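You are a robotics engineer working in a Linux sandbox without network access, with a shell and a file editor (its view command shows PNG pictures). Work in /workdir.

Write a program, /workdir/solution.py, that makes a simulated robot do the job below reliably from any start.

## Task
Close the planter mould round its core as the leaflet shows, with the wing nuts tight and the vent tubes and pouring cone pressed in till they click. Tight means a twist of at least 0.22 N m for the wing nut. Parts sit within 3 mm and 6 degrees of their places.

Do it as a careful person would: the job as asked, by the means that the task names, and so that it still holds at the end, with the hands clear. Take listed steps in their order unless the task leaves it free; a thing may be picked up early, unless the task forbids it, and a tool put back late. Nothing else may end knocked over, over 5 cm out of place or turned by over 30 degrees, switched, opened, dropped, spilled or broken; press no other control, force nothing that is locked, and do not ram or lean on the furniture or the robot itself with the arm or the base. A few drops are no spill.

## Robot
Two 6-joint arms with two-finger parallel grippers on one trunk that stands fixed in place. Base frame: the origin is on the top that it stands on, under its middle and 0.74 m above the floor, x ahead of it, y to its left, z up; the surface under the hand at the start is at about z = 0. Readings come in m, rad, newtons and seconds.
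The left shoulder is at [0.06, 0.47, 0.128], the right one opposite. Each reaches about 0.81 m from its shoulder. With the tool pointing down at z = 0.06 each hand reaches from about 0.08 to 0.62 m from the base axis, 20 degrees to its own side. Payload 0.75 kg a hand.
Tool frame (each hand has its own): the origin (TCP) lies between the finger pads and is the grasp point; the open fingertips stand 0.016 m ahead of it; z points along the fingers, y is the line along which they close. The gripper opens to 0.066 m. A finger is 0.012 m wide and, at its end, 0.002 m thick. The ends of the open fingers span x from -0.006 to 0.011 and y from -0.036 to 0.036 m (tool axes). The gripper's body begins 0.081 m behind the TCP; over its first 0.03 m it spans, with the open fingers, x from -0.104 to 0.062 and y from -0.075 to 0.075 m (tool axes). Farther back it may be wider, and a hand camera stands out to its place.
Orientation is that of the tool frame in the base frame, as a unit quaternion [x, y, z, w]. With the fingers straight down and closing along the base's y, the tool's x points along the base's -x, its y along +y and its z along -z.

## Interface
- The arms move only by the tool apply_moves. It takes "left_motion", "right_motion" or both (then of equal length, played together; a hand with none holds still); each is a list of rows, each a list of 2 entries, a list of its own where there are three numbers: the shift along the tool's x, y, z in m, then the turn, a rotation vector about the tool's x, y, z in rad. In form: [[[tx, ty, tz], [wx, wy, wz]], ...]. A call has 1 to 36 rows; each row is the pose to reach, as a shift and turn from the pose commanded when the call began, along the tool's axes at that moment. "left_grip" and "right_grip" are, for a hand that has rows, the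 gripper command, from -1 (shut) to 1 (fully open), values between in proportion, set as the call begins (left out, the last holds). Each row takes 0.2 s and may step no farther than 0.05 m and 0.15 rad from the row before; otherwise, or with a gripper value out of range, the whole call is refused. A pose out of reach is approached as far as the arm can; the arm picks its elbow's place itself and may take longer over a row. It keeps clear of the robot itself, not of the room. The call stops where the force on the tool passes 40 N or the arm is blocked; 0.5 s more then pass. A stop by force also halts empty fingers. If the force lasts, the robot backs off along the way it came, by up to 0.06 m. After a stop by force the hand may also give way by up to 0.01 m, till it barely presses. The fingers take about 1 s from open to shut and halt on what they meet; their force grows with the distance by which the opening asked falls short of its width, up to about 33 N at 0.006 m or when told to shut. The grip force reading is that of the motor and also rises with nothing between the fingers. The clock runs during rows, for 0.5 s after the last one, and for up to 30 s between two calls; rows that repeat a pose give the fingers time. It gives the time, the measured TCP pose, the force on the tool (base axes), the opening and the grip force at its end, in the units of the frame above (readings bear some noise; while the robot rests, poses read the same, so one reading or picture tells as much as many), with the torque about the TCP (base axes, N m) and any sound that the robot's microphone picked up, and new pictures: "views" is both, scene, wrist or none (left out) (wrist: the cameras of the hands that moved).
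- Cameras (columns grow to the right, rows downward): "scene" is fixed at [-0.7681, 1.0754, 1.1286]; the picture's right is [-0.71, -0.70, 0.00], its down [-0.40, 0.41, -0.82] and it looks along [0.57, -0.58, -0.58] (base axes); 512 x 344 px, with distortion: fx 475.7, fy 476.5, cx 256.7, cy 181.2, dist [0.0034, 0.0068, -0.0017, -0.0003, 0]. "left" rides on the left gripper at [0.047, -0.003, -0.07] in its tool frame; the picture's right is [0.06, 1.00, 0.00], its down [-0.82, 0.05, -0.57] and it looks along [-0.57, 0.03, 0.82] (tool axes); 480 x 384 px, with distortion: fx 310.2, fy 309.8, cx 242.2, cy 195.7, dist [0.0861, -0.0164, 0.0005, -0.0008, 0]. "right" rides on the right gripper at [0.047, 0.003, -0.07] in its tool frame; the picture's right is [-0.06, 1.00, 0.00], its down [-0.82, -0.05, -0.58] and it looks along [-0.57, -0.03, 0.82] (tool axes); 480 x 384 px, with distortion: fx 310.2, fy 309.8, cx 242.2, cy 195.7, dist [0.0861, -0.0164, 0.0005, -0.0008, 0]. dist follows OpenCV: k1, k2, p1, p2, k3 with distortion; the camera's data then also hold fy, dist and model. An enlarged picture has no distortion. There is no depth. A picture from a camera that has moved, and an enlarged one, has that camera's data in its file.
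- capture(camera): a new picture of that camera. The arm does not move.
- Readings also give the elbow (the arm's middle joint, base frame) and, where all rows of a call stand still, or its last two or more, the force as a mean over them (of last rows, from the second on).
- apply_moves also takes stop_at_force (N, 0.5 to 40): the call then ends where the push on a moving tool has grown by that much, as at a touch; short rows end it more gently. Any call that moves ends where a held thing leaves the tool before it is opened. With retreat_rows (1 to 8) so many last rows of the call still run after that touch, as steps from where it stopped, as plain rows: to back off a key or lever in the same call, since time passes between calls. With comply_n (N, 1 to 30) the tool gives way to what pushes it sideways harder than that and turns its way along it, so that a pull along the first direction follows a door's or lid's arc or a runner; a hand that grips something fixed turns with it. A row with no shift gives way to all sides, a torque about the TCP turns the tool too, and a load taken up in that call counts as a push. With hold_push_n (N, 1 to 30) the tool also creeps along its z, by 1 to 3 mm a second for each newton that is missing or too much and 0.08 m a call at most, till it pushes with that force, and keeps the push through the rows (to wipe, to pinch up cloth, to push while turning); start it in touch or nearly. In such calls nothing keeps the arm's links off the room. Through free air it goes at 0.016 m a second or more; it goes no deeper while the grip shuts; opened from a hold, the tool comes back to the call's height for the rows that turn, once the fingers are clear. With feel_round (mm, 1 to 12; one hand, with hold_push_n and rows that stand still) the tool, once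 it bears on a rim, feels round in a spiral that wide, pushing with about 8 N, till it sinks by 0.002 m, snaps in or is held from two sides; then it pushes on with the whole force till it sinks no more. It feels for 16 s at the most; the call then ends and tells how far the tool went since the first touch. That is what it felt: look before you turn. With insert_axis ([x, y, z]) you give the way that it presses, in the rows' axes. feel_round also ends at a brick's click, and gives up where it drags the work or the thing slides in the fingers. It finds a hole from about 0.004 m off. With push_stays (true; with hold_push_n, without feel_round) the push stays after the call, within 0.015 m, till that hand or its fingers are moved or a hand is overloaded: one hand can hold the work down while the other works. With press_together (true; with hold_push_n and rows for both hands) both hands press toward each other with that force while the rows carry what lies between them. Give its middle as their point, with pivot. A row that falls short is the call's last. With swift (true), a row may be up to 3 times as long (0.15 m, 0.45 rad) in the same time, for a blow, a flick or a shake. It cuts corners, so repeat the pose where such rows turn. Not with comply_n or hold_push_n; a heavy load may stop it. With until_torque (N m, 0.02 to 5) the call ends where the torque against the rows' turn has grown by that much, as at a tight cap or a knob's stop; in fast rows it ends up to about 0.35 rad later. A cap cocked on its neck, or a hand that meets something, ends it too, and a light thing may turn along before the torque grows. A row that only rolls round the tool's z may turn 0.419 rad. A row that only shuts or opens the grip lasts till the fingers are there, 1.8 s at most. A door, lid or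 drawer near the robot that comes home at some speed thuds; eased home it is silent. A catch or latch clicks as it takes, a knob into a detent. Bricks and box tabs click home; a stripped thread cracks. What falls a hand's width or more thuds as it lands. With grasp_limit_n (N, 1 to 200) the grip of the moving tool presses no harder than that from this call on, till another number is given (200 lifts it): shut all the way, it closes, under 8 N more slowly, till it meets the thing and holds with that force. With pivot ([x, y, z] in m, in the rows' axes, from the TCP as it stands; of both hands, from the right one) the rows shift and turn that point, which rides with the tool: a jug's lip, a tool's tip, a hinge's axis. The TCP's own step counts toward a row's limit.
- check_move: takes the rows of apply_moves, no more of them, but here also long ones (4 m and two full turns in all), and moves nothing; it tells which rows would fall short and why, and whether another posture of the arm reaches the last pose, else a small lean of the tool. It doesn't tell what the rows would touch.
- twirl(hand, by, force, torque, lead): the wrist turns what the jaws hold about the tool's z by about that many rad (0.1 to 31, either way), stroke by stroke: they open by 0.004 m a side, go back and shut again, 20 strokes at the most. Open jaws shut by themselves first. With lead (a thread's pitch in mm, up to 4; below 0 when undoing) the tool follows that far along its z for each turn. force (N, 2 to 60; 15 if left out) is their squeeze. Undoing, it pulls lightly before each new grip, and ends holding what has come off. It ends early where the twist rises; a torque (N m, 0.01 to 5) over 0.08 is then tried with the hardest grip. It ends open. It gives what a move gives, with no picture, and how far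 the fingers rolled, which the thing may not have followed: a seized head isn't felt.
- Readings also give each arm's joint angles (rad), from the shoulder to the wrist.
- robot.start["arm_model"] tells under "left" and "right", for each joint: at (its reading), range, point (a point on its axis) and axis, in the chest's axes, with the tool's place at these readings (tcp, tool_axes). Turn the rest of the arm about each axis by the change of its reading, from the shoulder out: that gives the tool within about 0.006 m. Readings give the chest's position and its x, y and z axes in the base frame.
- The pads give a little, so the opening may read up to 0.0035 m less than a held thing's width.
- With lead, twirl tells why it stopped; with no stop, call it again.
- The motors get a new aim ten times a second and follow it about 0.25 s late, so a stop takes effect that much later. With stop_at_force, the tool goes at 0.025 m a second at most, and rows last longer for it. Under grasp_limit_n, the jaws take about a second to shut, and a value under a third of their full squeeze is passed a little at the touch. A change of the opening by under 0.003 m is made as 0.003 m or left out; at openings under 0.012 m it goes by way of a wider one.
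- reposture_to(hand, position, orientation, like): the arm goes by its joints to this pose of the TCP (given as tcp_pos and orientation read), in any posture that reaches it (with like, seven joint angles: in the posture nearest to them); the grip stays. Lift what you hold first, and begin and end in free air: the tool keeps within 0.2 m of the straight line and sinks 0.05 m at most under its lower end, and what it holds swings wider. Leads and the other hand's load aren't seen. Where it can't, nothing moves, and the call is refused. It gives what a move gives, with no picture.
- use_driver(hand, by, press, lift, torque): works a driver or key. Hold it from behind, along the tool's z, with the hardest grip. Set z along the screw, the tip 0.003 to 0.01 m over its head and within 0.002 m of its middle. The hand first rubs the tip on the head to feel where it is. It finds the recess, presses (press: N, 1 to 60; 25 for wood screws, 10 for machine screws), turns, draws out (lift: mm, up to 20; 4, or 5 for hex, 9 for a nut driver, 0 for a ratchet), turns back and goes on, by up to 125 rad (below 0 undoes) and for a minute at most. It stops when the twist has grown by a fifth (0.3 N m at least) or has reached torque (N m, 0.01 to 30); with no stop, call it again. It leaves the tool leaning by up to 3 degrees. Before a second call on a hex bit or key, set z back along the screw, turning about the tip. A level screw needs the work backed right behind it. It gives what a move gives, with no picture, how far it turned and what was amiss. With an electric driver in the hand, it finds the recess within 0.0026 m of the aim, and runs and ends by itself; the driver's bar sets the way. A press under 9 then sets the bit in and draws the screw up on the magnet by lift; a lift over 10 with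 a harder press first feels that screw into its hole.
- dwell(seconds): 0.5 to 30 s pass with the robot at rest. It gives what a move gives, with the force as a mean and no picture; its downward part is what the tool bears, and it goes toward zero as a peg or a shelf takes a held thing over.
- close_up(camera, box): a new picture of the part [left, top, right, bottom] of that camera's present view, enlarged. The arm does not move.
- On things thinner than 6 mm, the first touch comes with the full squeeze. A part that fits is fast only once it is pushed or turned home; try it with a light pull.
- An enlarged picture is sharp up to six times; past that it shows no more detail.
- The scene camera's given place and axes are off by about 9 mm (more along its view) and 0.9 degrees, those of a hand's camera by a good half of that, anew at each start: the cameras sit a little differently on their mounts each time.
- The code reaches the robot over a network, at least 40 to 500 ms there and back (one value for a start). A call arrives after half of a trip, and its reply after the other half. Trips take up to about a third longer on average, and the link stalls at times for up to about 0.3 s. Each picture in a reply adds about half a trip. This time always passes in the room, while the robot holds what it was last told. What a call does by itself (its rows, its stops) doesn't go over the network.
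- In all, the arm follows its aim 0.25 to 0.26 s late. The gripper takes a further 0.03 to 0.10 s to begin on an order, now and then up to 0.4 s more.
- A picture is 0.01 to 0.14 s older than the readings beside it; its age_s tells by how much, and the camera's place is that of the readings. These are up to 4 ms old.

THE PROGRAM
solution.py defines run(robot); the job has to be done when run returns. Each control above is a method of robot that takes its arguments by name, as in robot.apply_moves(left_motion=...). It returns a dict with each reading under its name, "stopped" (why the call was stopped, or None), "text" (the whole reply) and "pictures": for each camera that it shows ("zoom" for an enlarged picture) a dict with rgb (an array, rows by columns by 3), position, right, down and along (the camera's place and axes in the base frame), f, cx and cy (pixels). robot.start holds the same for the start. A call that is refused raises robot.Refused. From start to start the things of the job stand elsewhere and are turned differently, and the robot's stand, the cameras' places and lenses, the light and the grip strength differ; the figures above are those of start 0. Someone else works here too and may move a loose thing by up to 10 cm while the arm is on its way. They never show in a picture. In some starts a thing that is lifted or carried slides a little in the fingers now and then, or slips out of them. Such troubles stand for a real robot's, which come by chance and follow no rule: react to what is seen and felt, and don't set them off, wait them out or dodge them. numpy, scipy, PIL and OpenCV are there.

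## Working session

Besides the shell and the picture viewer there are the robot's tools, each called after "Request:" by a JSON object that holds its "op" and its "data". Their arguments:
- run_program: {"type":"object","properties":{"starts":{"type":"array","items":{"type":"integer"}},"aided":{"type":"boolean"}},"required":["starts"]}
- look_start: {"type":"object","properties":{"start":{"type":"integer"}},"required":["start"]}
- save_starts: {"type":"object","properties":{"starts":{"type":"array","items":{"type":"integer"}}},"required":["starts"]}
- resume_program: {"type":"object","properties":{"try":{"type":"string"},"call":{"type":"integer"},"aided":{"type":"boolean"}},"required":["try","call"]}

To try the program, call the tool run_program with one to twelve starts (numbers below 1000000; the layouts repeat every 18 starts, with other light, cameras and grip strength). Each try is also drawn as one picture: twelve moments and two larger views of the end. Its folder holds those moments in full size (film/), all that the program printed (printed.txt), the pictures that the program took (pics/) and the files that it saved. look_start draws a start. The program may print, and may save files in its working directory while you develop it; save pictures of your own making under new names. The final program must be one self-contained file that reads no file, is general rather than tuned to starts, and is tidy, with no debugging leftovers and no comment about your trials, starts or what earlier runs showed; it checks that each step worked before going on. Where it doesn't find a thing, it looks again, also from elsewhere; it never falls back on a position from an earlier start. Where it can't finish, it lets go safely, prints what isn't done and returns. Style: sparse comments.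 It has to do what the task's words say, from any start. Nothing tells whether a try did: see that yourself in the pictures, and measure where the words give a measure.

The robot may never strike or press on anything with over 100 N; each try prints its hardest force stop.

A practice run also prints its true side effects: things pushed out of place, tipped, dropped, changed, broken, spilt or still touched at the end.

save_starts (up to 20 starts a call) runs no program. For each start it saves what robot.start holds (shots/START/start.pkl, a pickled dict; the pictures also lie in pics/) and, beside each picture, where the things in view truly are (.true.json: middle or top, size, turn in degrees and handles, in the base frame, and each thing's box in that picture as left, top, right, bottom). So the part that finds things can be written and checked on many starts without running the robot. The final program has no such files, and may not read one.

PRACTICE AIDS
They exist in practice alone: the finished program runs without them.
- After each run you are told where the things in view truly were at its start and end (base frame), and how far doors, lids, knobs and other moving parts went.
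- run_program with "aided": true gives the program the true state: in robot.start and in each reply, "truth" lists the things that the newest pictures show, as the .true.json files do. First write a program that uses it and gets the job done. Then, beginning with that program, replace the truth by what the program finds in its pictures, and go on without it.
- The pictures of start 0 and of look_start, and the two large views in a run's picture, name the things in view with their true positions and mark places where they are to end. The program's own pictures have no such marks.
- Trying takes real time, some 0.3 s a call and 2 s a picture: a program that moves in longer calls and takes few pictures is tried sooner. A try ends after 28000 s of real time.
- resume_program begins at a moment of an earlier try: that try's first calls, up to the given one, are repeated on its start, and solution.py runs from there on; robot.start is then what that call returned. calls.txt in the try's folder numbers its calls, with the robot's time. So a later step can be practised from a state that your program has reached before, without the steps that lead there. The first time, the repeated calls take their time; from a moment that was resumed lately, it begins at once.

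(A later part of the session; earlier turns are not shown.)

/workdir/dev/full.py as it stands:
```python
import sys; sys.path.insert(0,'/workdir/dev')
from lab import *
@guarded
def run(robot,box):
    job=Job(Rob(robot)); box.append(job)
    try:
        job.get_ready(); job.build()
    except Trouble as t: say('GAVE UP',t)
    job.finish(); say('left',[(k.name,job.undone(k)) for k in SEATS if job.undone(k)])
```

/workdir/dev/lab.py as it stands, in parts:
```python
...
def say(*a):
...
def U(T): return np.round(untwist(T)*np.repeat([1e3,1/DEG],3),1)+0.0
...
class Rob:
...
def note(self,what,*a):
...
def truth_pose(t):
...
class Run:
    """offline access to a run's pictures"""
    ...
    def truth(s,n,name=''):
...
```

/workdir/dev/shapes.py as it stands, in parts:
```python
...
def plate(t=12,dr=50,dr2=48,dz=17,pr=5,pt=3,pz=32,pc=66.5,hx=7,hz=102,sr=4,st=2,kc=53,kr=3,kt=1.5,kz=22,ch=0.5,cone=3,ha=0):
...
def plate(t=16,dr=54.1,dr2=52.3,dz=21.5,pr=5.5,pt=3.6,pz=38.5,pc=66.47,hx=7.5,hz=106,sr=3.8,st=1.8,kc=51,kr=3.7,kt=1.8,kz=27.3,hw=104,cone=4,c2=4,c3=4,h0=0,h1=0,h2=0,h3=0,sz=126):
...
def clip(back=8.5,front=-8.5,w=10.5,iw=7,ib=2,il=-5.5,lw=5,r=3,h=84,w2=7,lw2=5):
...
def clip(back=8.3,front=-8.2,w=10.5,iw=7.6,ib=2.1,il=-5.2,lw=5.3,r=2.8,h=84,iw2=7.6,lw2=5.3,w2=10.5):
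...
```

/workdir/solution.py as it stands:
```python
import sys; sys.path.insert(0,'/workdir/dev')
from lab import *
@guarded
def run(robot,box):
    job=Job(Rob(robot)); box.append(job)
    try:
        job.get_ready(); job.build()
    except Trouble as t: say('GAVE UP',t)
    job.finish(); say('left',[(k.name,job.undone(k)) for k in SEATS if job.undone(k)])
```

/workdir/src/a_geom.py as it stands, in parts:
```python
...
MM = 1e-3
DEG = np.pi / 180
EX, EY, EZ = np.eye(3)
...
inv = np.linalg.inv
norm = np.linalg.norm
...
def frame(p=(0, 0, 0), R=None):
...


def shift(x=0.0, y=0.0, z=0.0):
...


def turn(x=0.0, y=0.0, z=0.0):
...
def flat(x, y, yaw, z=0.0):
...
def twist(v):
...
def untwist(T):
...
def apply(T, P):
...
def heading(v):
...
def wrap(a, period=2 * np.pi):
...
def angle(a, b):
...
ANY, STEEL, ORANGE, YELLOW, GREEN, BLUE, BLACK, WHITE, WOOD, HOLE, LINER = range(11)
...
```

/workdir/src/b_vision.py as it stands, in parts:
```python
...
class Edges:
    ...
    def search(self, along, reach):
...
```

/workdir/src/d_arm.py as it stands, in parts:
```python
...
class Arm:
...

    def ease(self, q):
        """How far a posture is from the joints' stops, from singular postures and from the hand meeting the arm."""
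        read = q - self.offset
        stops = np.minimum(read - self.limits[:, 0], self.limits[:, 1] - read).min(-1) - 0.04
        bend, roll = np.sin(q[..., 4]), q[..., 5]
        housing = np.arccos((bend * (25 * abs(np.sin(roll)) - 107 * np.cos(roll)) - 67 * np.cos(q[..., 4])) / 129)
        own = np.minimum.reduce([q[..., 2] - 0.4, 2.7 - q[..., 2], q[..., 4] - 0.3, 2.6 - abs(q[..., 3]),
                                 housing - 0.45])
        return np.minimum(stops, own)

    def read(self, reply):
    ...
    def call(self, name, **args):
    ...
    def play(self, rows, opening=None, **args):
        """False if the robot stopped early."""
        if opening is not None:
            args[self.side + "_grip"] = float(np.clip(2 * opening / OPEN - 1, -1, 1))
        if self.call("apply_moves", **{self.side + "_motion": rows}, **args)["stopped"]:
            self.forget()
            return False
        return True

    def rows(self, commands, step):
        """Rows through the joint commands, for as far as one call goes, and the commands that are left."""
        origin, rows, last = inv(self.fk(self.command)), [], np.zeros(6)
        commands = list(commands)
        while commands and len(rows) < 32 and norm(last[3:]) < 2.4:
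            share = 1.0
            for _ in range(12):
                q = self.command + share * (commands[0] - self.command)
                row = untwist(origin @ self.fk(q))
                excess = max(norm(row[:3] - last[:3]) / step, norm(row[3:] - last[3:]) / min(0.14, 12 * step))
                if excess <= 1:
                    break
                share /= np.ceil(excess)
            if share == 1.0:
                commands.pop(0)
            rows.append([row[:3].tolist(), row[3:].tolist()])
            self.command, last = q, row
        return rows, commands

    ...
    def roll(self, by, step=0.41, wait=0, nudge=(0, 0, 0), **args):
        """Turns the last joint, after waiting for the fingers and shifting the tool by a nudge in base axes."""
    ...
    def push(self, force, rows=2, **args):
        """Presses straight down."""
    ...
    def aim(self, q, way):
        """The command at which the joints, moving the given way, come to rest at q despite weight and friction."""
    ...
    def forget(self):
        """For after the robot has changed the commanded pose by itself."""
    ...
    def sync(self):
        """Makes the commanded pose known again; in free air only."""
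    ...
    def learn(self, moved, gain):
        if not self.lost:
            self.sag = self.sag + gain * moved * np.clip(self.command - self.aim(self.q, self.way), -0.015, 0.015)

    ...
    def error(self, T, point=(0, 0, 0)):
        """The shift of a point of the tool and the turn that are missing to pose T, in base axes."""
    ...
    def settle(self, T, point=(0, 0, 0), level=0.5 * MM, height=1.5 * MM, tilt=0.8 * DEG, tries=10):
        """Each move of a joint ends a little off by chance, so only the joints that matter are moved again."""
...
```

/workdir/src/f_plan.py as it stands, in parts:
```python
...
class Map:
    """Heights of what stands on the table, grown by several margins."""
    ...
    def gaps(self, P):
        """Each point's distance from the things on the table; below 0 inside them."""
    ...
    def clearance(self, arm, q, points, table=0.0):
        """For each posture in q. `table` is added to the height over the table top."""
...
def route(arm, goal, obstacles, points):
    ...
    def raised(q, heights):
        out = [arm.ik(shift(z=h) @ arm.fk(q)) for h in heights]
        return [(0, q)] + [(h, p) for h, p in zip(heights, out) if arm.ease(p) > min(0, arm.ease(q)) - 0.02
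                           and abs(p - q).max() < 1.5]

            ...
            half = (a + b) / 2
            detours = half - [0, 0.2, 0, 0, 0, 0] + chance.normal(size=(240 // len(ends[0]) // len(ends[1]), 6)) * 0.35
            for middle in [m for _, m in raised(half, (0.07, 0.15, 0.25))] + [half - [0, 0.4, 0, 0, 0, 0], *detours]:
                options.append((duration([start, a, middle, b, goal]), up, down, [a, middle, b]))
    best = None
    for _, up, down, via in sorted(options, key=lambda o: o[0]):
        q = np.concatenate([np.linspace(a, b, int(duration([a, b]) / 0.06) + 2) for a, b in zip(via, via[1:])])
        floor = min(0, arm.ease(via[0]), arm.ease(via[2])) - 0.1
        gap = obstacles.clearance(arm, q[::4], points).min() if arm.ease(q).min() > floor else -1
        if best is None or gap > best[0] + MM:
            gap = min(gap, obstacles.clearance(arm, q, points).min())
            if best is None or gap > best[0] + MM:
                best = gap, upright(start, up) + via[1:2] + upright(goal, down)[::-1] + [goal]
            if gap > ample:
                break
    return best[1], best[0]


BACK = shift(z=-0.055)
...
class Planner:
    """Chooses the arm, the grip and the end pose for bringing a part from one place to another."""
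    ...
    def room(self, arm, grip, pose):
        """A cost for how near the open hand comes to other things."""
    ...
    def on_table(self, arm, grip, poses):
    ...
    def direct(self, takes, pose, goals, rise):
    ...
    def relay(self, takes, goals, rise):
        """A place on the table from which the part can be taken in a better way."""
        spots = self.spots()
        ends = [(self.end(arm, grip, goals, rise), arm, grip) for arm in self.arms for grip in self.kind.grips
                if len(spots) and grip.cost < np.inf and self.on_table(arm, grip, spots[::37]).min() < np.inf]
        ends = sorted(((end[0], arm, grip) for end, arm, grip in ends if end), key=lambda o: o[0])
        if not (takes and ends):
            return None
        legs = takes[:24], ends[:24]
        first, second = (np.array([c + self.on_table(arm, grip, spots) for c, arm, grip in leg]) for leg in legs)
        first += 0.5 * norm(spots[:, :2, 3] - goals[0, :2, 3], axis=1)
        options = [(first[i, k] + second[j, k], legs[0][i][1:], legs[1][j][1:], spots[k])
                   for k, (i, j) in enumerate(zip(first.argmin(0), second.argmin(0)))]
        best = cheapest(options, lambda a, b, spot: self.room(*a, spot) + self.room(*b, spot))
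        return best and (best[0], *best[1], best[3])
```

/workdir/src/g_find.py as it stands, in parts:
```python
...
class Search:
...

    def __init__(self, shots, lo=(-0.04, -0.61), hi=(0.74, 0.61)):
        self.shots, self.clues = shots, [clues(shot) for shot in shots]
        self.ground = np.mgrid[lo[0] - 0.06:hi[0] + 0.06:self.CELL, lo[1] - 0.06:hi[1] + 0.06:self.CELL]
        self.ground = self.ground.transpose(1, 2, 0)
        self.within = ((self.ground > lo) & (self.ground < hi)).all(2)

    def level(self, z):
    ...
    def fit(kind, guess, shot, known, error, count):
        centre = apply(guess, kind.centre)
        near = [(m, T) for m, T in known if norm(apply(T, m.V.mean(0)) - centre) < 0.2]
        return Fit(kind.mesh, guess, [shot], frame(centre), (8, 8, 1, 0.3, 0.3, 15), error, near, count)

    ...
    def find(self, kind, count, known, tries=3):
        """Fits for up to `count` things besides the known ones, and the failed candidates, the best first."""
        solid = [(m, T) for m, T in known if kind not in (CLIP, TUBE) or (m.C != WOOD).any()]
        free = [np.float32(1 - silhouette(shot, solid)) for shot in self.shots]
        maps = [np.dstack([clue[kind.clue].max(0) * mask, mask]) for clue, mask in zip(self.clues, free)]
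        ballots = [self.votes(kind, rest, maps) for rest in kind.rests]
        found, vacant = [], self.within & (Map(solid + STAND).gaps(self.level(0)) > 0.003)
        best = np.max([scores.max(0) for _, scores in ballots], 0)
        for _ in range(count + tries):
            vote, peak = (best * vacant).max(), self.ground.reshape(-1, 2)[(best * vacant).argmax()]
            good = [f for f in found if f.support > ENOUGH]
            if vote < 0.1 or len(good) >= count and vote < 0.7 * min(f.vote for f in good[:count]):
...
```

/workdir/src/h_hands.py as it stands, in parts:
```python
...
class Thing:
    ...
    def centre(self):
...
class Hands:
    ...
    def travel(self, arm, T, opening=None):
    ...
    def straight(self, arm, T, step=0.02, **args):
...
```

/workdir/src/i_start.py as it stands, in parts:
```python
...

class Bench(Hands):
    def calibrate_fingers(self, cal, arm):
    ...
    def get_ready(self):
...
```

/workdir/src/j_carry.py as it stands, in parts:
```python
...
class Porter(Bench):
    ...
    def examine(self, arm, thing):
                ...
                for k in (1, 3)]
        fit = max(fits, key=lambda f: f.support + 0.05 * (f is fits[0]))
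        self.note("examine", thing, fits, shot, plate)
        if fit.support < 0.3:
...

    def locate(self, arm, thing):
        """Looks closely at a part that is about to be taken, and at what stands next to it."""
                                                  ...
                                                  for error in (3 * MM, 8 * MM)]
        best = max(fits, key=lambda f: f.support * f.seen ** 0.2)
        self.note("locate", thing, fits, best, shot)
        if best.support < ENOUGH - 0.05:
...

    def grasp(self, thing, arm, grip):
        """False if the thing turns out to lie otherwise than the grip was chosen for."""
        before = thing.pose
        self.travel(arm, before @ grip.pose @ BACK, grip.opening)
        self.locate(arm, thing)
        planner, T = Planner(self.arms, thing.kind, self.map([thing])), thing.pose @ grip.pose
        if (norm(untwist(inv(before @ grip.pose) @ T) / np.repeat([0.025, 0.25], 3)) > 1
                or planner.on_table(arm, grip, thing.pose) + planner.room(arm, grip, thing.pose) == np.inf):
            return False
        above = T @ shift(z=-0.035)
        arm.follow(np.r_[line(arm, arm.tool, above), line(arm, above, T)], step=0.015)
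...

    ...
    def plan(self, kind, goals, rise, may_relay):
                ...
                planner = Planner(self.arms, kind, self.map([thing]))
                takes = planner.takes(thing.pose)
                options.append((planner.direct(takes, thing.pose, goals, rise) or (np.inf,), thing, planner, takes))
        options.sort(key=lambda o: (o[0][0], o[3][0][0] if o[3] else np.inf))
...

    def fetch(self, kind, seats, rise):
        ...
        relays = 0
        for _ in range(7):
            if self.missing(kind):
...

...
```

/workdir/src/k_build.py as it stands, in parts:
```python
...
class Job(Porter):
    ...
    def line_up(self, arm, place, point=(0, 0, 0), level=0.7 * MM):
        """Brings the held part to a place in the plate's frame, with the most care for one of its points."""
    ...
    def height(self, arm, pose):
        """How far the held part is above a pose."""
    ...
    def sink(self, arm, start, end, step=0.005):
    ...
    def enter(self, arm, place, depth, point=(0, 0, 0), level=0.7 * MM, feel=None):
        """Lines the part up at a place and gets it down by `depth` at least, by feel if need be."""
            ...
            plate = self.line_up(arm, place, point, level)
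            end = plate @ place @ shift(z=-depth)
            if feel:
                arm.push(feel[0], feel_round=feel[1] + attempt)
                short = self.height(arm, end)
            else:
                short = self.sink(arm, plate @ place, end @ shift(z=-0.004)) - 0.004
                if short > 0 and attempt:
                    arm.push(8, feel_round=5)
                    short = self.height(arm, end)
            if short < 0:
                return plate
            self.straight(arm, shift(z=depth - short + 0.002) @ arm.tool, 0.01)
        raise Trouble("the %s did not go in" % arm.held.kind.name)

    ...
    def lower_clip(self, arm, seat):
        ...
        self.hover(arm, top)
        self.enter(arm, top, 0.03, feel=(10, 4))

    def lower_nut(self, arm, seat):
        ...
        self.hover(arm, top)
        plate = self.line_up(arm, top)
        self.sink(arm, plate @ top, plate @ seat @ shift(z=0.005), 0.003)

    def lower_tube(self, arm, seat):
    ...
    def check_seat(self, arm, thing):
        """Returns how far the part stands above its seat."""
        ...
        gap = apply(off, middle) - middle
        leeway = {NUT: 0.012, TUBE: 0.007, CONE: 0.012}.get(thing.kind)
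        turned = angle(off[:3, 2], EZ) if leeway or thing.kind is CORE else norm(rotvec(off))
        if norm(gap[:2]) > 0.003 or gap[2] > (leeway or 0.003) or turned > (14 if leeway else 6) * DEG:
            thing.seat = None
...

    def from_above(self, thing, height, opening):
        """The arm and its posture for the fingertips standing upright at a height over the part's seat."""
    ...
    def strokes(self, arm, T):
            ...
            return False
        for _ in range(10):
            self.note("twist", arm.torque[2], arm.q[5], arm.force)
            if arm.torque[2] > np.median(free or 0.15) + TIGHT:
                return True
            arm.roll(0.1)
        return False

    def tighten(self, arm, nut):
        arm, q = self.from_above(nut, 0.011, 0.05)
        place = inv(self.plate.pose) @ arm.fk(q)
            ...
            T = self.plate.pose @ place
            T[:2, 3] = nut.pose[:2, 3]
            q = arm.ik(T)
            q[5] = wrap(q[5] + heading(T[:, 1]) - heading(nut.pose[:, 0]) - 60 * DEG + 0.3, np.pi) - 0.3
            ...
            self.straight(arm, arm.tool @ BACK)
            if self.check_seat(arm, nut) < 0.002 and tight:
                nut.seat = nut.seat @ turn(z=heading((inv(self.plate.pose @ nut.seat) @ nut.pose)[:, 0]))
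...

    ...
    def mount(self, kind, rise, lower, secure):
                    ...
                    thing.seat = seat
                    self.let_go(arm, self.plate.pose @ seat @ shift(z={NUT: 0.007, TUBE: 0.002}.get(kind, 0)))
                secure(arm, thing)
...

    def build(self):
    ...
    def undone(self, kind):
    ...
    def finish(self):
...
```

```bash
cd /workdir; cat > dev/t1.py <<'EOF'
from lab import *
R=Run('040_start2',1); a=R.job.arms[0]; print(a.limits.T)
for n in range(104,117):
    nm,k,o=R.by[n]
    if 'left_tcp_pos' in o: a.read(o); print(n,nm,len(k.get('left_motion',[])),o['left_tcp_pos'],o['left_joint angles'],np.round(a.q,2),'%.2f'%a.ease(a.q))
a.read(R.by[108][2]); T0=a.fk(a.aim(a.q,np.zeros(6)))
for n in (110,):
  for r in R.by[n][1]['left_motion']: q=a.ik(T0@twist(np.ravel(r))); print(np.round(q,2),'%.2f'%a.ease(q))
EOF
cd dev; timeout 500 python t1.py
```

```text
[[-3.0543 -1.8151  0.0349 -3.0543 -1.8326 -3.0543]
 [ 3.0543  1.2217  3.1067  3.0543  2.1991  3.0543]]
104 apply_moves 9 [0.1878, 0.0273, 0.298] [1.3, 0.496, 0.0, 0.611, -0.03, 2.049, -0.106] [-1.29  0.5   0.6  -0.01  2.04  0.07] 0.11
106 apply_moves 15 [-0.0162, 0.2045, 0.2991] [1.873, -0.243, 0.0, 1.593, -0.031, 1.803, 2.227] [-1.86 -0.24  1.58 -0.    1.8  -2.26] 0.23
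108 apply_moves 23 [0.0301, 0.6028, 0.2987] [-1.744, -0.686, 0.0, 1.915, -0.035, 1.927, -2.25] [ 1.75 -0.68  1.9   0.    1.92  2.21] 0.21
110 apply_moves 17 [0.0776, 0.5669, 0.2745] [-1.492, -0.539, 0.0, 2.0, 0.061, 2.189, -1.869] [ 1.5  -0.54  1.99 -0.1   2.19  1.83] -0.03
111 apply_moves 12 [-0.094, 0.7886, 0.2311] [-1.819, 0.19, 0.0, 1.403, -0.387, 1.899, -3.056] [1.83 0.19 1.39 0.35 1.9  3.02] -0.20
112 apply_moves 20 [-0.0947, 0.7903, 0.2294] [-1.817, 0.199, 0.0, 1.398, -0.389, 1.899, -3.06] [1.83 0.2  1.39 0.36 1.9  3.02] -0.20
113 apply_moves 7 [-0.0939, 0.7913, 0.2256] [-1.808, 0.209, 0.0, 1.403, -0.403, 1.899, -3.053] [1.82 0.21 1.39 0.37 1.9  3.02] -0.20
114 apply_moves 7 [-0.0913, 0.7941, 0.2215] [-1.796, 0.229, 0.0, 1.398, -0.41, 1.909, -3.058] [1.8  0.23 1.39 0.38 1.91 3.02] -0.21
115 apply_moves 7 [-0.087, 0.7984, 0.2154] [-1.777, 0.251, 0.0, 1.395, -0.421, 1.915, -3.058] [1.78 0.25 1.38 0.39 1.91 3.02] -0.21
116 apply_moves 7 [-0.0804, 0.8041, 0.2085] [-1.751, 0.279, 0.0, 1.386, -0.431, 1.922, -3.056] [1.76 0.28 1.37 0.4  1.92 3.02] -0.22
[ 1.74 -0.69  1.92  0.04  1.93  2.24] 0.18
[ 1.68 -0.65  1.94  0.01  1.99  2.15] 0.17
[ 1.62 -0.62  1.96 -0.01  2.05  2.07] 0.11
[ 1.57 -0.59  1.98 -0.04  2.11  1.98] 0.05
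[ 1.51 -0.55  1.99 -0.06  2.17  1.89] -0.01
[ 1.45 -0.52  2.01 -0.09  2.23  1.8 ] -0.07
[ 1.37 -0.52  2.   -0.08  2.17  1.68] -0.02
[ 1.27 -0.52  1.99 -0.07  2.12  1.54] 0.04
[ 1.19 -0.51  1.99 -0.06  2.07  1.41] 0.09
[ 1.11 -0.51  1.98 -0.05  2.02  1.3 ] 0.14
[ 1.02 -0.51  1.97 -0.04  1.97  1.17] 0.19
[ 0.94 -0.51  1.96 -0.03  1.92  1.06] 0.24
[ 0.8  -0.51  1.95 -0.02  1.83  0.85] 0.32
[ 0.66 -0.5   1.93 -0.    1.75  0.64] 0.41
[ 0.52 -0.5   1.92  0.01  1.66  0.44] 0.49
[ 0.38 -0.5   1.91  0.02  1.58  0.23] 0.58
[ 0.24 -0.49  1.89  0.04  1.49  0.03] 0.66
```

```bash
cd /workdir; cat > dev/t1.py <<'EOF'
from lab import *
for name in ('040_start1','040_start7'):
  R=Run(name,10); P=R.job.plate.pose
  for f in sorted(glob.glob(R.folder+'/d_*_x.jpg')):
    n=int(f[-10:-6]); tr=R.truth(n); pl=[t for t in tr if 'plate' in t['name']]
    nuts=[t for t in tr if 'nut' in t['name'] and t['foot_top_z'][0]>0.117]
    for t in nuts:
        print(name,n,t['centre'],t['foot_top_z'],t['tilt'],np.round(apply(inv(truth_pose(pl[0])[1]),t['centre'])*1e3,1))
EOF
cd dev; timeout 500 python t1.py; cd ..;  sed -n '/== step 10/,/== step 13/p' runs/040_start7/o.txt | grep -v "plans\|locate\|gap\| at \|stroke\|held\|mould" | cut -c1-150; grep -c stroke runs/040_start[17]/o.txt;  grep stroke runs/040_start7/o.txt | head -14
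```

```text
040_start1 321 [0.32, -0.032, 0.135] [0.124, 0.147] 0 [-67.1 -65.5 135. ]
040_start1 464 [0.163, 0.071, 0.135] [0.124, 0.147] 0 [ 66.3  66.7 135. ]
040_start1 543 [0.19, -0.059, 0.135] [0.124, 0.147] 0 [-66.5  67.3 135. ]
040_start7 346 [0.369, -0.047, 0.135] [0.124, 0.147] 0 [ 65.6  66.5 135. ]
040_start7 404 [0.243, 0.092, 0.135] [0.124, 0.147] 0 [-66.6 -66.6 135. ]
040_start7 462 [0.236, -0.041, 0.135] [0.124, 0.147] 0 [ 66.6 -66.6 135. ]
== step 10 wing nut call 327 t=591
  take wing nut right [ 0.071 -0.19 0.009] [-0. -0.97 -0.26] 0
  off [ -4.3 1.7 -14.5] [-2. 0.7 -0. ]
  off [0.3 0. 2.4] [ 0.6 0.3 -0. ]
  height [-1.4 -0.3 1.8] [ 0.7 -1.7 5.6]
  examine 0.60/214 [ 1.9 0.3 8.2 0.5 0.3 -0.3] 0.62/219 [ 2.5 0.4 9.1 0.3 -0.9 -0.1]
   [374 apply_moves] stopped in row 13 (right hand): the torque grew by the amount asked; the commanded pose is now the measured one stopped in row 13
  twist 0.14 1.766689702141273 [ 9.1 11.8 7.7]
  twist 0.64 1.8431434247752838 [ -9. -15.1 -6.9]
  examine 0.58/220 [ 0.5 0.2 0.8 0.9 -1.1 151.8] 0.58/220 [ 0.7 -0.1 1.6 -0.3 -1.5 151.4]
== step 11 wing nut call 378 t=719
  take wing nut left [ 0.14 -0.079 0.009] [-0. -1. -0.] 0.3
  off [ -1.1 -0.6 -12.1] [0.3 1.9 0.9]
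  off [0.4 0.6 0.4] [-0.2 -0.4 0.2]
  height [-1.3 -1.1 3.7] [ 1.1 -0.4 7.1]
  examine 0.64/220 [-0.8 0.9 9.5 -0.5 0.2 -1.5] 0.64/220 [-0.6 1.1 10.2 -0.5 0.1 -1.5]
   [432 apply_moves] stopped in row 8 (left hand): the torque grew by the amount asked; the commanded pose is now the measured one stopped in row 8 (l
  twist -0.11 -0.7591470431052743 [-1.4 2.7 -0.4]
  twist 0.19 -0.6791869717331463 [-2.9 2.2 -1.4]
  twist 0.86 -0.5960182282184778 [-2.8 1.3 -0.5]
  examine 0.65/220 [ -1.4 0.9 1.2 -0.2 -0.7 -45.1] 0.64/220 [ -1.5 1.1 1.6 0. 0.2 -45.2]
== step 12 wing nut call 437 t=860
  take wing nut right [ 0.303 -0.394 0.009] [-0. -0.97 -0.26] 0
  off [ 0.5 3.8 -8. ] [-0.6 0.9 -0.5]
  off [ 0.8 -0.9 -0.9] [-0.1 0. -0.1]
  height [-1.1 1.2 2.7] [-2.2 0.4 6.6]
  examine 0.64/220 [-0.1 1.2 7.2 -0.9 -1.2 0.9] 0.65/220 [-0.2 1.4 7.8 -0.8 -1.1 0.8]
   [490 apply_moves] stopped in row 12 (right hand): the torque grew by the amount asked; the commanded pose is now the measured one stopped in row 12
  twist -0.07 0.6183191968573353 [-0.9 -3. -0.2]
  twist 0.13 0.7022268421230858 [1. 2.1 1.2]
  twist 0.09 0.801909497899215 [1.6 3.7 1. ]
  twist 0.46 0.8959074604063162 [ 0.1 -2.6 -2.5]
  twist 1.24 0.967701786578048 [3.9 1.9 0.7]
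  examine 0.65/220 [ 0.2 0.9 -0.3 -1.7 -0.2 -50. ] 0.63/220 [ 0.3 1. 0.3 -1.7 -0.3 -50.1]
== step 13 wing nut call 497 t=1001
runs/040_start1/o.txt:36
runs/040_start7/o.txt:65
  stroke 0.16 [-0.6 0.7 -0.6]
  stroke 0.11 [-0.7 0.6 -1. ]
  stroke 0.12 [-0.1 0.6 -0.6]
  stroke 0.1 [-0.3 0.7 -0.7]
  stroke 0.1 [-0.4 0.7 -0.8]
  stroke 0.11 [-0.7 0.9 -0.4]
  stroke 0.14 [-1.1 0.6 -0.7]
  stroke 0.16 [-0.5 0.8 -0. ]
  stroke 0.13 [-1. 0.8 -0.8]
  stroke 0.1 [-1.1 0.6 -0.1]
  stroke 0.16 [-1.3 0.7 0.5]
  stroke 0.12 [-0.5 0.8 1.2]
  stroke 0.14 [ 0.2 -0.9 0.9]
  stroke 0.17 [ 0.3 -0.9 -0.2]
```

```bash
cd /workdir; python - <<'EOF'
import re
def sub(f,a,b,n=1):
    s=open('src/'+f).read(); assert s.count(a)>=1,(f,a); open('src/'+f,'w').write(s.replace(a,b) if n==0 else s.replace(a,b,n))
sub('d_arm.py','''        if self.call("apply_moves", **{self.side + "_motion": rows}, **args)["stopped"]:
            self.forget()''','''        reply = self.call("apply_moves", **{self.side + "_motion": rows}, **args)
        if reply["stopped"] or "out of reach" in reply["text"] or abs(self.command + self.offset - self.q).max() > 0.2:
            self.forget()''')
sub('d_arm.py','''        if not self.lost:
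            self.sag = self.sag + gain * moved * np.clip(self.command - self.aim(self.q, self.way), -0.015, 0.015)''',
'''        miss = moved * (self.command - self.aim(self.q, self.way))
        if self.lost:
            self.command = self.command - np.clip(miss, -0.02, 0.02)
        else:
            self.sag = self.sag + gain * np.clip(miss, -0.015, 0.015)''')
sub('d_arm.py','''        read = q - self.offset
        stops = np.minimum(read - self.limits[:, 0], self.limits[:, 1] - read).min(-1) - 0.04
        bend''','''        bend''')
sub('d_arm.py','''        return np.minimum(stops, own)''','''        return np.minimum(self.slack(q) - 0.04, own)''')
sub('d_arm.py','''    def ease(self, q):''','''    def slack(self, q):
        read = q - self.offset
        return np.minimum(read - self.limits[:, 0], self.limits[:, 1] - read).min(-1)

    def ease(self, q):''')
sub('f_plan.py','''        gap = obstacles.clearance(arm, q[::4], points).min() if arm.ease(q).min() > floor else -1
''','''        within = arm.ease(q).min() > floor and arm.slack(via[1]) > 0.04
        gap = obstacles.clearance(arm, q[::4], points).min() if within else -1
''')
sub('f_plan.py','''if arm.ease(p) > min(0, arm.ease(q)) - 0.02
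''','''if arm.ease(p) > min(0, arm.ease(q)) - 0.005
''')
sub('f_plan.py','''        legs = takes[:24], ends[:24]
''','''        legs = sorted(((c + 2 * (grip.cost == np.inf), arm, grip) for c, arm, grip in takes), key=lambda o: o[0])[:24], ends[:24]
''')
sub('g_find.py','''        return Fit(kind.mesh, guess, [shot], frame(centre), (8, 8, 1, 0.3, 0.3, 15), error, near, count)''',
'''        axes, sway = flat(*centre[:2], heading(guess[:, 2]), centre[2]), (0.3, 0.3) if guess[2, 2] > 0.9 else (8, 2)
        return Fit(kind.mesh, guess, [shot], axes, (8, 8, 1, *sway, 15), error, near, count)''')
sub('g_find.py','''        solid = [(m, T) for m, T in known if kind not in (CLIP, TUBE) or (m.C != WOOD).any()]
''','''        holders = [(m, T) for m, T in known if kind in (CLIP, TUBE) and (m.C == WOOD).all()]
        solid = [(m, T) for m, T in known if not holders or (m.C != WOOD).any()]
''')
sub('g_find.py','''        found, vacant = [], self.within''','''        sockets = Map(holders + STAND).gaps(self.level(0)) < 0
        for rest, (_, scores) in zip(kind.rests, ballots):
            scores *= sockets == (apply(rest, kind.mesh.V)[:, 2].min() > MM)
        found, vacant = [], self.within''')
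sub('g_find.py','lo=(-0.04, -0.61), hi=(0.74, 0.61)','lo=(-0.04, -0.6), hi=(0.69, 0.6)')
sub('i_start.py','''class Bench(Hands):''','''def levelled(kind, pose):
    """A lying wing nut rolls on its hub until a wing touches the table; this is its pose with the wings level."""
    if kind is NUT and abs(pose[2, 2]) < 0.3:
        return pose @ turn(z=wrap(np.arctan2(-pose[2, 0], pose[2, 1]), np.pi))
    return pose


class Bench(Hands):''')
sub('j_carry.py','''        fit = max(fits, key=lambda f: f.support + 0.05 * (f is fits[0]))
        self.note("examine"''','''        if thing.kind is NUT and max(f.support for f in fits) < 0.45:
            fits += [Fit(NUT.mesh, guess @ turn(z=yaw * DEG), [shot], guess, (2, 2, 5, 4, 4, 20), 4 * MM, around)
                     for yaw in range(20, 180, 20)]
        fit = max(fits, key=lambda f: f.support + 0.05 * (f is fits[0]))
        self.note("examine"''')
sub('j_carry.py','''        best = max(fits, key=lambda f: f.support * f.seen ** 0.2)
''','''        if kind is NUT:
            fits += [search.fit(kind, levelled(kind, pose) @ turn(z=roll * DEG), shot, around, 5 * MM, 120)
                     for pose in (fits[0].pose, thing.pose) for roll in (-20, 20)]
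        best = max(fits, key=lambda f: f.support * f.seen ** 0.2)
''')
sub('j_carry.py','''        before = thing.pose
        self.travel(arm, before @ grip.pose @ BACK, grip.opening)
        self.locate(arm, thing)
        planner, T = Planner(self.arms, thing.kind, self.map([thing])), thing.pose @ grip.pose
        if (norm(untwist(inv(before @ grip.pose) @ T) / np.repeat([0.025, 0.25], 3)) > 1
                or planner.on_table(arm, grip, thing.pose) + planner.room(arm, grip, thing.pose) == np.inf):
            return False
''','''        before = levelled(thing.kind, thing.pose) @ grip.pose
        self.travel(arm, before @ BACK, grip.opening)
        self.locate(arm, thing)
        planner, pose = Planner(self.arms, thing.kind, self.map([thing])), levelled(thing.kind, thing.pose)
        T = pose @ grip.pose
        if (norm(untwist(inv(before) @ T) / np.repeat([0.025, 0.25], 3)) > 1
                or planner.on_table(arm, grip, pose) + planner.room(arm, grip, pose) == np.inf):
            return False
        if grip.cost < np.inf and angle(pose[:3, 0], thing.pose[:3, 0]) > 8 * DEG:
            self.level_wings(arm, thing, T)
            return False
''')
sub('j_carry.py','''    def grasp(self, thing, arm, grip):''','''    def level_wings(self, arm, nut, T):
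        """Lowers a fingertip on each wing of a lying nut."""
        nut.pose = levelled(NUT, nut.pose)
        corner = min(([x, 0, TIP] for x in (-2.5 * MM, 7.5 * MM)), key=lambda p: apply(T, p)[2])
        T = frame(apply(nut.pose, 0.014 * EZ) - apply(T, corner)) @ T
        self.straight(arm, shift(z=0.014) @ T, opening=0.027)
        arm.settle(shift(z=0.014) @ T, corner, 1.5 * MM, 2 * MM, 1.5 * DEG, 2)
        self.straight(arm, shift(z=-0.001) @ T, 0.003, touching=True)
        self.straight(arm, shift(z=0.014) @ T, 0.004)

    def grasp(self, thing, arm, grip):''')
sub('j_carry.py','''                takes = planner.takes(thing.pose)
                options.append((planner.direct(takes, thing.pose, goals, rise) or (np.inf,), thing, planner, takes))''',
'''                pose = levelled(kind, thing.pose)
                takes = planner.takes(pose)
                options.append((planner.direct(takes, pose, goals, rise) or (np.inf,), thing, planner, takes))''')
sub('j_carry.py','for _ in range(7):','for _ in range(9):')
sub('k_build.py','''            end = plate @ place @ shift(z=-depth)
            if feel:
                arm.push(feel[0], feel_round=feel[1] + attempt)
                short = self.height(arm, end)
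            else:
                short = self.sink(arm, plate @ place, end @ shift(z=-0.004)) - 0.004
                if short > 0 and attempt:
                    arm.push(8, feel_round=5)
                    short = self.height(arm, end)
            if short < 0:
                return plate
            self.straight(arm, shift(z=depth - short + 0.002) @ arm.tool, 0.01)
''','''            start, lead = plate @ place, 0.007 if feel else depth + 0.004
            gone = lead - self.sink(arm, start, start @ shift(z=-lead), 0.004)
            if feel or gone < depth and attempt:
                force, width = feel or (8, 4)
                arm.push(force, feel_round=width + attempt // 2)
                gone = -self.height(arm, start)
            if gone > depth and norm(arm.error(start @ inv(arm.hold), apply(arm.hold, point))[:2]) < 0.005:
                return plate
            self.straight(arm, shift(z=gone + 0.012) @ arm.tool, 0.01)
            arm.sync()
''')
sub('k_build.py','self.enter(arm, top, 0.03, feel=(10, 4))','self.enter(arm, top, 0.045, feel=(6, 3))')
sub('k_build.py','''        plate = self.line_up(arm, top)
        self.sink(arm, plate @ top, plate @ seat @ shift(z=0.005), 0.003)
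''','''        self.enter(arm, top, 0.003, feel=(5, 2))
''')
sub('k_build.py','''turned > (14 if leeway else 6) * DEG''','''turned > (14 if thing.kind in (TUBE, CONE) else 6) * DEG''')
sub('k_build.py','leeway = {NUT: 0.012,','leeway = {NUT: 0.013,')
sub('k_build.py','{NUT: 0.007, TUBE: 0.002}','{NUT: 0.008, TUBE: 0.002}')
sub('k_build.py','''        for _ in range(10):
            self.note("twist", arm.torque[2], arm.q[5], arm.force)''','''        for _ in range(12):
            self.note("twist", arm.torque[2], round(arm.q[5], 2), arm.force, np.round(arm.error(T)[:3] / MM, 1))''')
sub('k_build.py','arm.roll(0.1)','arm.roll(0.07)')
sub('k_build.py','self.from_above(nut, 0.011, 0.05)','self.from_above(nut, 0.009, 0.05)')
sub('k_build.py','self.check_seat(arm, nut) < 0.002 and tight','self.check_seat(arm, nut) < 0.004 and tight')
sub('k_build.py','''            T[:2, 3] = nut.pose[:2, 3]
''','''            T[:2, 3] = (nut.pose[:2, 3] + (self.plate.pose @ nut.seat)[:2, 3]) / 2
''')
EOF
grep -n "def wrap" -A3 src/a_geom.py; cat > dev/t1.py <<'EOF'
from lab import *
T=flat(.1,.2,1)@NUT.rests[1]
for r in (0,20,-20,200): print(U(inv(T)@levelled(NUT,T@turn(z=r*DEG))))
EOF
cd dev; python t1.py
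```

```text
68:def wrap(a, period=2 * np.pi):
69-    return (a + period / 2) % period - period / 2
70-
71-
[0. 0. 0. 0. 0. 0.]
[0. 0. 0. 0. 0. 0.]
[0. 0. 0. 0. 0. 0.]
[   0.    0.    0.    0.    0. -180.]
```

```bash
cd /workdir; cat > dev/part.py <<'EOF'
import sys; sys.path.insert(0,'/workdir/dev')
from lab import *
PASSES=[(LID,TUBE,CONE),(NUT,)]
@guarded
def run(robot,box):
    job=Job(Rob(robot)); box.append(job); undone=Job.undone
    job.get_ready()
    for kinds in PASSES:
        Job.undone=lambda self,k: undone(self,k) if k in kinds else 0
        try: job.build()
        except Trouble as t: say('GAVE UP',t)
    Job.undone=undone
    job.finish(); say('LEFT',[(k.name,job.undone(k)) for k in SEATS if job.undone(k)])
EOF
sed -i "s/say('left'/say('LEFT'/" dev/full.py; cp dev/part.py solution.py
cat > dev/sum.sh <<'EOF'
#!/bin/bash
# sum.sh RUN : short account of a batch
for d in /workdir/runs/$1_*; do echo "#### $(basename $d)"; grep -E "^==|TROUBLE|GAVE|^LEFT|^calls|Trace|Error|left the tool|thud|crack|out of reach|trouble" $d/o.txt | awk '/^==/{printf "%s%s:%s ", (nl?"":""), $3, substr($NF,3); nl=1; next} {if(nl)print ""; nl=0; print substr($0,1,110)}' | uniq -c | sed 's/^ *1 //'; done
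EOF
chmod +x dev/sum.sh
```

```text
(no output)
```

Request:
{"op": "run_program", "data": {"starts": [1,3,6,10], "aided": true}}

```text
start 1: the program ran to its end; ended at 2427 s after 1100 calls; force stops 0; side effects: none; picture: runs/041_start1/film.png
truly, at the start (base frame, m): mould plate middle [0.242, 0.02, 0.063], turned 102.0 degrees; mould core middle [0.424, 0.058, 0.035], turned -76.0 degrees; mould quarter middle [0.267, 0.222, 0.045], turned -24.0 degrees; flange clip middle [0.207, 0.401, 0.047], turned 98.0 degrees; mould quarter middle [0.076, 0.243, 0.045], turned -103.0 degrees; flange clip middle [0.259, 0.408, 0.047], turned 98.0 degrees; mould quarter middle [0.433, 0.203, 0.045], turned -92.0 degrees; flange clip middle [0.31, 0.415, 0.047], turned 98.0 degrees; mould quarter middle [0.436, 0.32, 0.045], turned 73.0 degrees; flange clip middle [0.362, 0.422, 0.047], turned 98.0 degrees; mould lid middle [0.07, -0.258, 0.015], turned 31.0 degrees; wing nut middle [0.552, -0.318, 0.009], turned 46.0 degrees; vent tube middle [0.279, -0.153, 0.007], turned 175.0 degrees; wing nut middle [0.325, -0.542, 0.009], turned -160.0 degrees; vent tube middle [0.289, -0.461, 0.007], turned -107.0 degrees; vent tube middle [0.321, -0.286, 0.007], turned -153.0 degrees
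truly, at the end (base frame, m): mould plate middle [0.242, 0.02, 0.063], turned 101.0 degrees; mould core middle [0.424, 0.058, 0.035], turned -76.0 degrees; mould quarter middle [0.267, 0.222, 0.045], turned -24.0 degrees; flange clip middle [0.207, 0.401, 0.047], turned 98.0 degrees; mould quarter middle [0.076, 0.243, 0.045], turned -103.0 degrees; flange clip middle [0.259, 0.408, 0.047], turned 98.0 degrees; mould quarter middle [0.433, 0.203, 0.045], turned -92.0 degrees; flange clip middle [0.31, 0.415, 0.047], turned 98.0 degrees; mould quarter middle [0.436, 0.32, 0.045], turned 73.0 degrees; flange clip middle [0.362, 0.422, 0.047], turned 98.0 degrees; mould lid middle [0.243, 0.021, 0.123], turned 101.0 degrees; wing nut middle [0.095, -0.212, 0.007], turned -176.0 degrees; vent tube middle [0.285, 0.029, 0.134], turned -50.0 degrees; wing nut middle [0.32, -0.032, 0.128], turned -167.0 degrees; vent tube middle [0.202, 0.065, 0.123], turned -8.0 degrees; wing nut middle [0.19, -0.058, 0.128], turned 143.0 degrees
Could not clear the hands: no clear way for the left arm.

start 3: the program ran to its end; ended at 48 s after 31 calls; force stops 0; side effects: none; picture: runs/041_start3/film.png
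truly, at the start (base frame, m): mould plate middle [0.285, 0.02, 0.063], turned 167.0 degrees; mould core middle [0.47, -0.034, 0.035], turned -32.0 degrees; mould quarter middle [0.231, 0.222, 0.045], turned -58.0 degrees; mould quarter middle [0.022, 0.331, 0.045], turned 49.0 degrees; flange clip middle [0.305, 0.392, 0.047], turned 95.0 degrees; mould quarter middle [0.408, 0.23, 0.045], turned -45.0 degrees; flange clip middle [0.356, 0.396, 0.047], turned 95.0 degrees; mould quarter middle [0.597, 0.331, 0.045], turned -50.0 degrees; flange clip middle [0.408, 0.401, 0.047], turned 95.0 degrees; mould lid middle [0.152, -0.24, 0.015], turned 31.0 degrees; wing nut middle [0.51, -0.267, 0.009], turned -19.0 degrees; vent tube middle [0.332, -0.348, 0.007], turned 136.0 degrees; wing nut middle [0.327, -0.147, 0.009], turned -90.0 degrees; vent tube middle [0.309, -0.265, 0.007], turned -132.0 degrees; wing nut middle [0.517, -0.101, 0.009], turned 174.0 degrees; vent tube middle [0.354, -0.427, 0.007], turned -93.0 degrees
truly, at the end (base frame, m): mould plate middle [0.285, 0.02, 0.063], turned 167.0 degrees; mould core middle [0.47, -0.034, 0.035], turned -32.0 degrees; mould quarter middle [0.231, 0.222, 0.045], turned -58.0 degrees; flange clip middle [0.253, 0.387, 0.047], turned 95.0 degrees; mould quarter middle [0.022, 0.331, 0.045], turned 49.0 degrees; flange clip middle [0.305, 0.392, 0.047], turned 95.0 degrees; mould quarter middle [0.408, 0.23, 0.045], turned -45.0 degrees; flange clip middle [0.356, 0.396, 0.047], turned 95.0 degrees; mould quarter middle [0.597, 0.331, 0.045], turned -50.0 degrees; flange clip middle [0.408, 0.401, 0.047], turned 95.0 degrees; mould lid middle [0.152, -0.24, 0.015], turned 31.0 degrees; wing nut middle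 [0.51, -0.267, 0.009], turned -19.0 degrees; vent tube middle [0.332, -0.348, 0.007], turned 136.0 degrees; wing nut middle [0.327, -0.147, 0.009], turned -90.0 degrees; vent tube middle [0.309, -0.265, 0.007], turned -132.0 degrees; wing nut middle [0.517, -0.101, 0.009], turned 174.0 degrees

start 6: the program ran to its end; ended at 1841 s after 763 calls; force stops 0; side effects: none; picture: runs/041_start6/film.png
truly, at the start (base frame, m): mould plate middle [0.246, 0.035, 0.063], turned 85.0 degrees; mould core middle [0.447, 0.062, 0.035], turned 159.0 degrees; mould quarter middle [0.224, 0.216, 0.045], turned 111.0 degrees; mould quarter middle [0.247, 0.481, 0.045], turned 92.0 degrees; flange clip middle [0.28, 0.386, 0.047], turned 94.0 degrees; mould quarter middle [0.438, 0.163, 0.045], turned 99.0 degrees; flange clip middle [0.332, 0.389, 0.047], turned 94.0 degrees; mould quarter middle [0.412, 0.265, 0.045], turned 74.0 degrees; flange clip middle [0.383, 0.393, 0.047], turned 94.0 degrees; mould lid middle [0.256, -0.195, 0.015], turned -104.0 degrees; wing nut middle [0.123, -0.346, 0.009], turned -131.0 degrees; vent tube middle [0.432, -0.473, 0.007], turned 14.0 degrees; wing nut middle [0.178, -0.386, 0.009], turned 96.0 degrees; vent tube middle [0.418, -0.043, 0.007], turned 131.0 degrees; wing nut middle [0.249, -0.443, 0.009], turned 34.0 degrees; vent tube middle [0.264, -0.321, 0.007], turned -151.0 degrees
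truly, at the end (base frame, m): mould plate middle [0.246, 0.034, 0.063], turned 84.0 degrees; mould core middle [0.447, 0.062, 0.035], turned 159.0 degrees; mould quarter middle [0.224, 0.216, 0.045], turned 111.0 degrees; flange clip middle [0.228, 0.382, 0.047], turned 94.0 degrees; mould quarter middle [0.247, 0.481, 0.045], turned 92.0 degrees; flange clip middle [0.28, 0.386, 0.047], turned 94.0 degrees; mould quarter middle [0.438, 0.163, 0.045], turned 99.0 degrees; flange clip middle [0.332, 0.389, 0.047], turned 94.0 degrees; mould quarter middle [0.412, 0.265, 0.045], turned 74.0 degrees; flange clip middle [0.383, 0.393, 0.047], turned 94.0 degrees; mould lid middle [0.247, 0.033, 0.123], turned -96.0 degrees; wing nut middle [0.173, -0.026, 0.128], turned 85.0 degrees; vent tube middle [0.243, -0.009, 0.134], turned -70.0 degrees; wing nut middle [0.416, -0.01, 0.009], turned 52.0 degrees; vent tube middle [0.251, 0.076, 0.134], turned 170.0 degrees; wing nut middle [0.187, 0.106, 0.128], turned 24.0 degrees

start 10: the program ran to its end; ended at 1274 s after 609 calls; force stops 0; side effects: pm sprue on the floor; picture: runs/041_start10/film.png
truly, at the start (base frame, m): mould plate middle [0.303, 0.091, 0.063], turned -93.0 degrees; mould core middle [0.498, 0.085, 0.035], turned -90.0 degrees; mould quarter middle [0.251, 0.281, 0.045], turned 157.0 degrees; flange clip middle [0.283, 0.417, 0.047], turned 120.0 degrees; mould quarter middle [0.106, 0.153, 0.045], turned -5.0 degrees; flange clip middle [0.328, 0.442, 0.047], turned 120.0 degrees; mould quarter middle [0.426, 0.257, 0.045], turned 99.0 degrees; flange clip middle [0.374, 0.468, 0.047], turned 120.0 degrees; mould quarter middle [0.604, 0.383, 0.045], turned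 38.0 degrees; flange clip middle [0.419, 0.494, 0.047], turned 120.0 degrees; mould lid middle [0.13, -0.148, 0.015], turned -99.0 degrees; vent tube middle [0.512, -0.213, 0.007], turned 160.0 degrees; wing nut middle [0.211, -0.473, 0.009], turned 106.0 degrees; wing nut middle [0.606, -0.218, 0.009], turned -54.0 degrees; vent tube middle [0.501, -0.01, 0.007], turned 179.0 degrees; wing nut middle [0.323, -0.138, 0.009], turned 76.0 degrees
truly, at the end (base frame, m): mould plate middle [0.302, 0.091, 0.063], turned -93.0 degrees; mould core middle [0.498, 0.085, 0.035], turned -90.0 degrees; mould quarter middle [0.251, 0.281, 0.045], turned 157.0 degrees; flange clip middle [0.283, 0.417, 0.047], turned 120.0 degrees; mould quarter middle [0.106, 0.153, 0.045], turned -5.0 degrees; flange clip middle [0.328, 0.442, 0.047], turned 120.0 degrees; mould quarter middle [0.426, 0.257, 0.045], turned 99.0 degrees; flange clip middle [0.374, 0.468, 0.047], turned 120.0 degrees; mould quarter middle [0.604, 0.383, 0.045], turned 38.0 degrees; flange clip middle [0.419, 0.494, 0.047], turned 120.0 degrees; mould lid middle [0.301, 0.09, 0.123], turned -92.0 degrees; wing nut middle [0.306, -0.026, 0.012], turned -102.0 degrees; vent tube middle [0.299, 0.047, 0.134], turned -86.0 degrees; wing nut middle [0.337, -0.058, 0.009], turned 60.0 degrees; vent tube middle [0.303, 0.133, 0.134], turned 66.0 degrees; wing nut middle [0.103, -0.12, 0.007], turned 119.0 degrees
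```

```bash
cd /workdir; dev/sum.sh 041
```

```text
#### 041_start1
0:135 1:190 2:261 3:338 
  TROUBLE a vent tube went missing
4:802 
      6   TROUBLE a vent tube was not found
GAVE UP a vent tube was not found
4:1430 5:1579 6:1844 7:2000 
  TROUBLE the fingers did not close on a wing nut
  TROUBLE a wing nut could not be picked up
  TROUBLE the fingers did not close on a wing nut
  TROUBLE the fingers did not get round a wing nut
  TROUBLE the fingers did not close on a wing nut
  TROUBLE a wing nut could not be picked up
GAVE UP a wing nut could not be picked up
LEFT [('core', 1), ('quarter', 4), ('clip', 4), ('wing nut', 1), ('vent tube', 1), ('pouring cone', 1)]
calls 1100 sim 2427 wall 1792 in calls 1673 cpu 124
#### 041_start10
0:138 1:183 2:250 3:353 4:439 5:553 
  TROUBLE a pouring cone went missing
  TROUBLE the mould was not where it had been
  trouble in recover there is no room to put a pouring cone down
  TROUBLE a pouring cone went missing
  trouble in recover there is no room to put a pouring cone down
   [321 apply_moves]  heard: thud, thud, thud
  TROUBLE no clear way for the left arm
  trouble in recover there is no room to put a pouring cone down
  TROUBLE no clear way for the left arm
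  trouble in recover there is no room to put a pouring cone down
  TROUBLE no clear way for the left arm
  trouble in recover there is no room to put a pouring cone down
GAVE UP no clear way for the left arm
5:684 
  TROUBLE a wing nut did not sit right
   [405 apply_moves] stopped in row 4 (left hand): the held thing left the tool; the commanded pose is now the
      2   TROUBLE a wing nut went missing
  TROUBLE the wing nut did not go in
   [560 apply_moves]  heard: thud
6:1203 
      6   TROUBLE no way was found to take a wing nut
GAVE UP no way was found to take a wing nut
LEFT [('core', 1), ('quarter', 4), ('clip', 4), ('wing nut', 3), ('pouring cone', 1)]
calls 609 sim 1274 wall 1010 in calls 939 cpu 71
#### 041_start3
   [31 apply_moves]  left hand out of reach, approached as far as the arm can: row 10 (row 10: the arm can't t
Traceback (most recent call last):
calls 31 sim 48 wall 32 in calls 30 cpu 6
#### 041_start6
0:147 1:196 2:275 3:353 4:470 5:609 
      6   TROUBLE the fingers did not close on a pouring cone
GAVE UP the fingers did not close on a pouring cone
5:684 6:844 
  TROUBLE a wing nut went missing
  TROUBLE a wing nut could not be picked up
      2   TROUBLE the fingers did not close on a wing nut
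  TROUBLE a wing nut could not be picked up
7:1317 
  TROUBLE a wing nut could not be picked up
  TROUBLE the fingers did not close on a wing nut
  TROUBLE a wing nut could not be picked up
8:1826 
      6   TROUBLE no way was found to take a wing nut
GAVE UP no way was found to take a wing nut
LEFT [('core', 1), ('quarter', 4), ('clip', 4), ('wing nut', 1), ('pouring cone', 1)]
calls 763 sim 1841 wall 1340 in calls 1249 cpu 90
```

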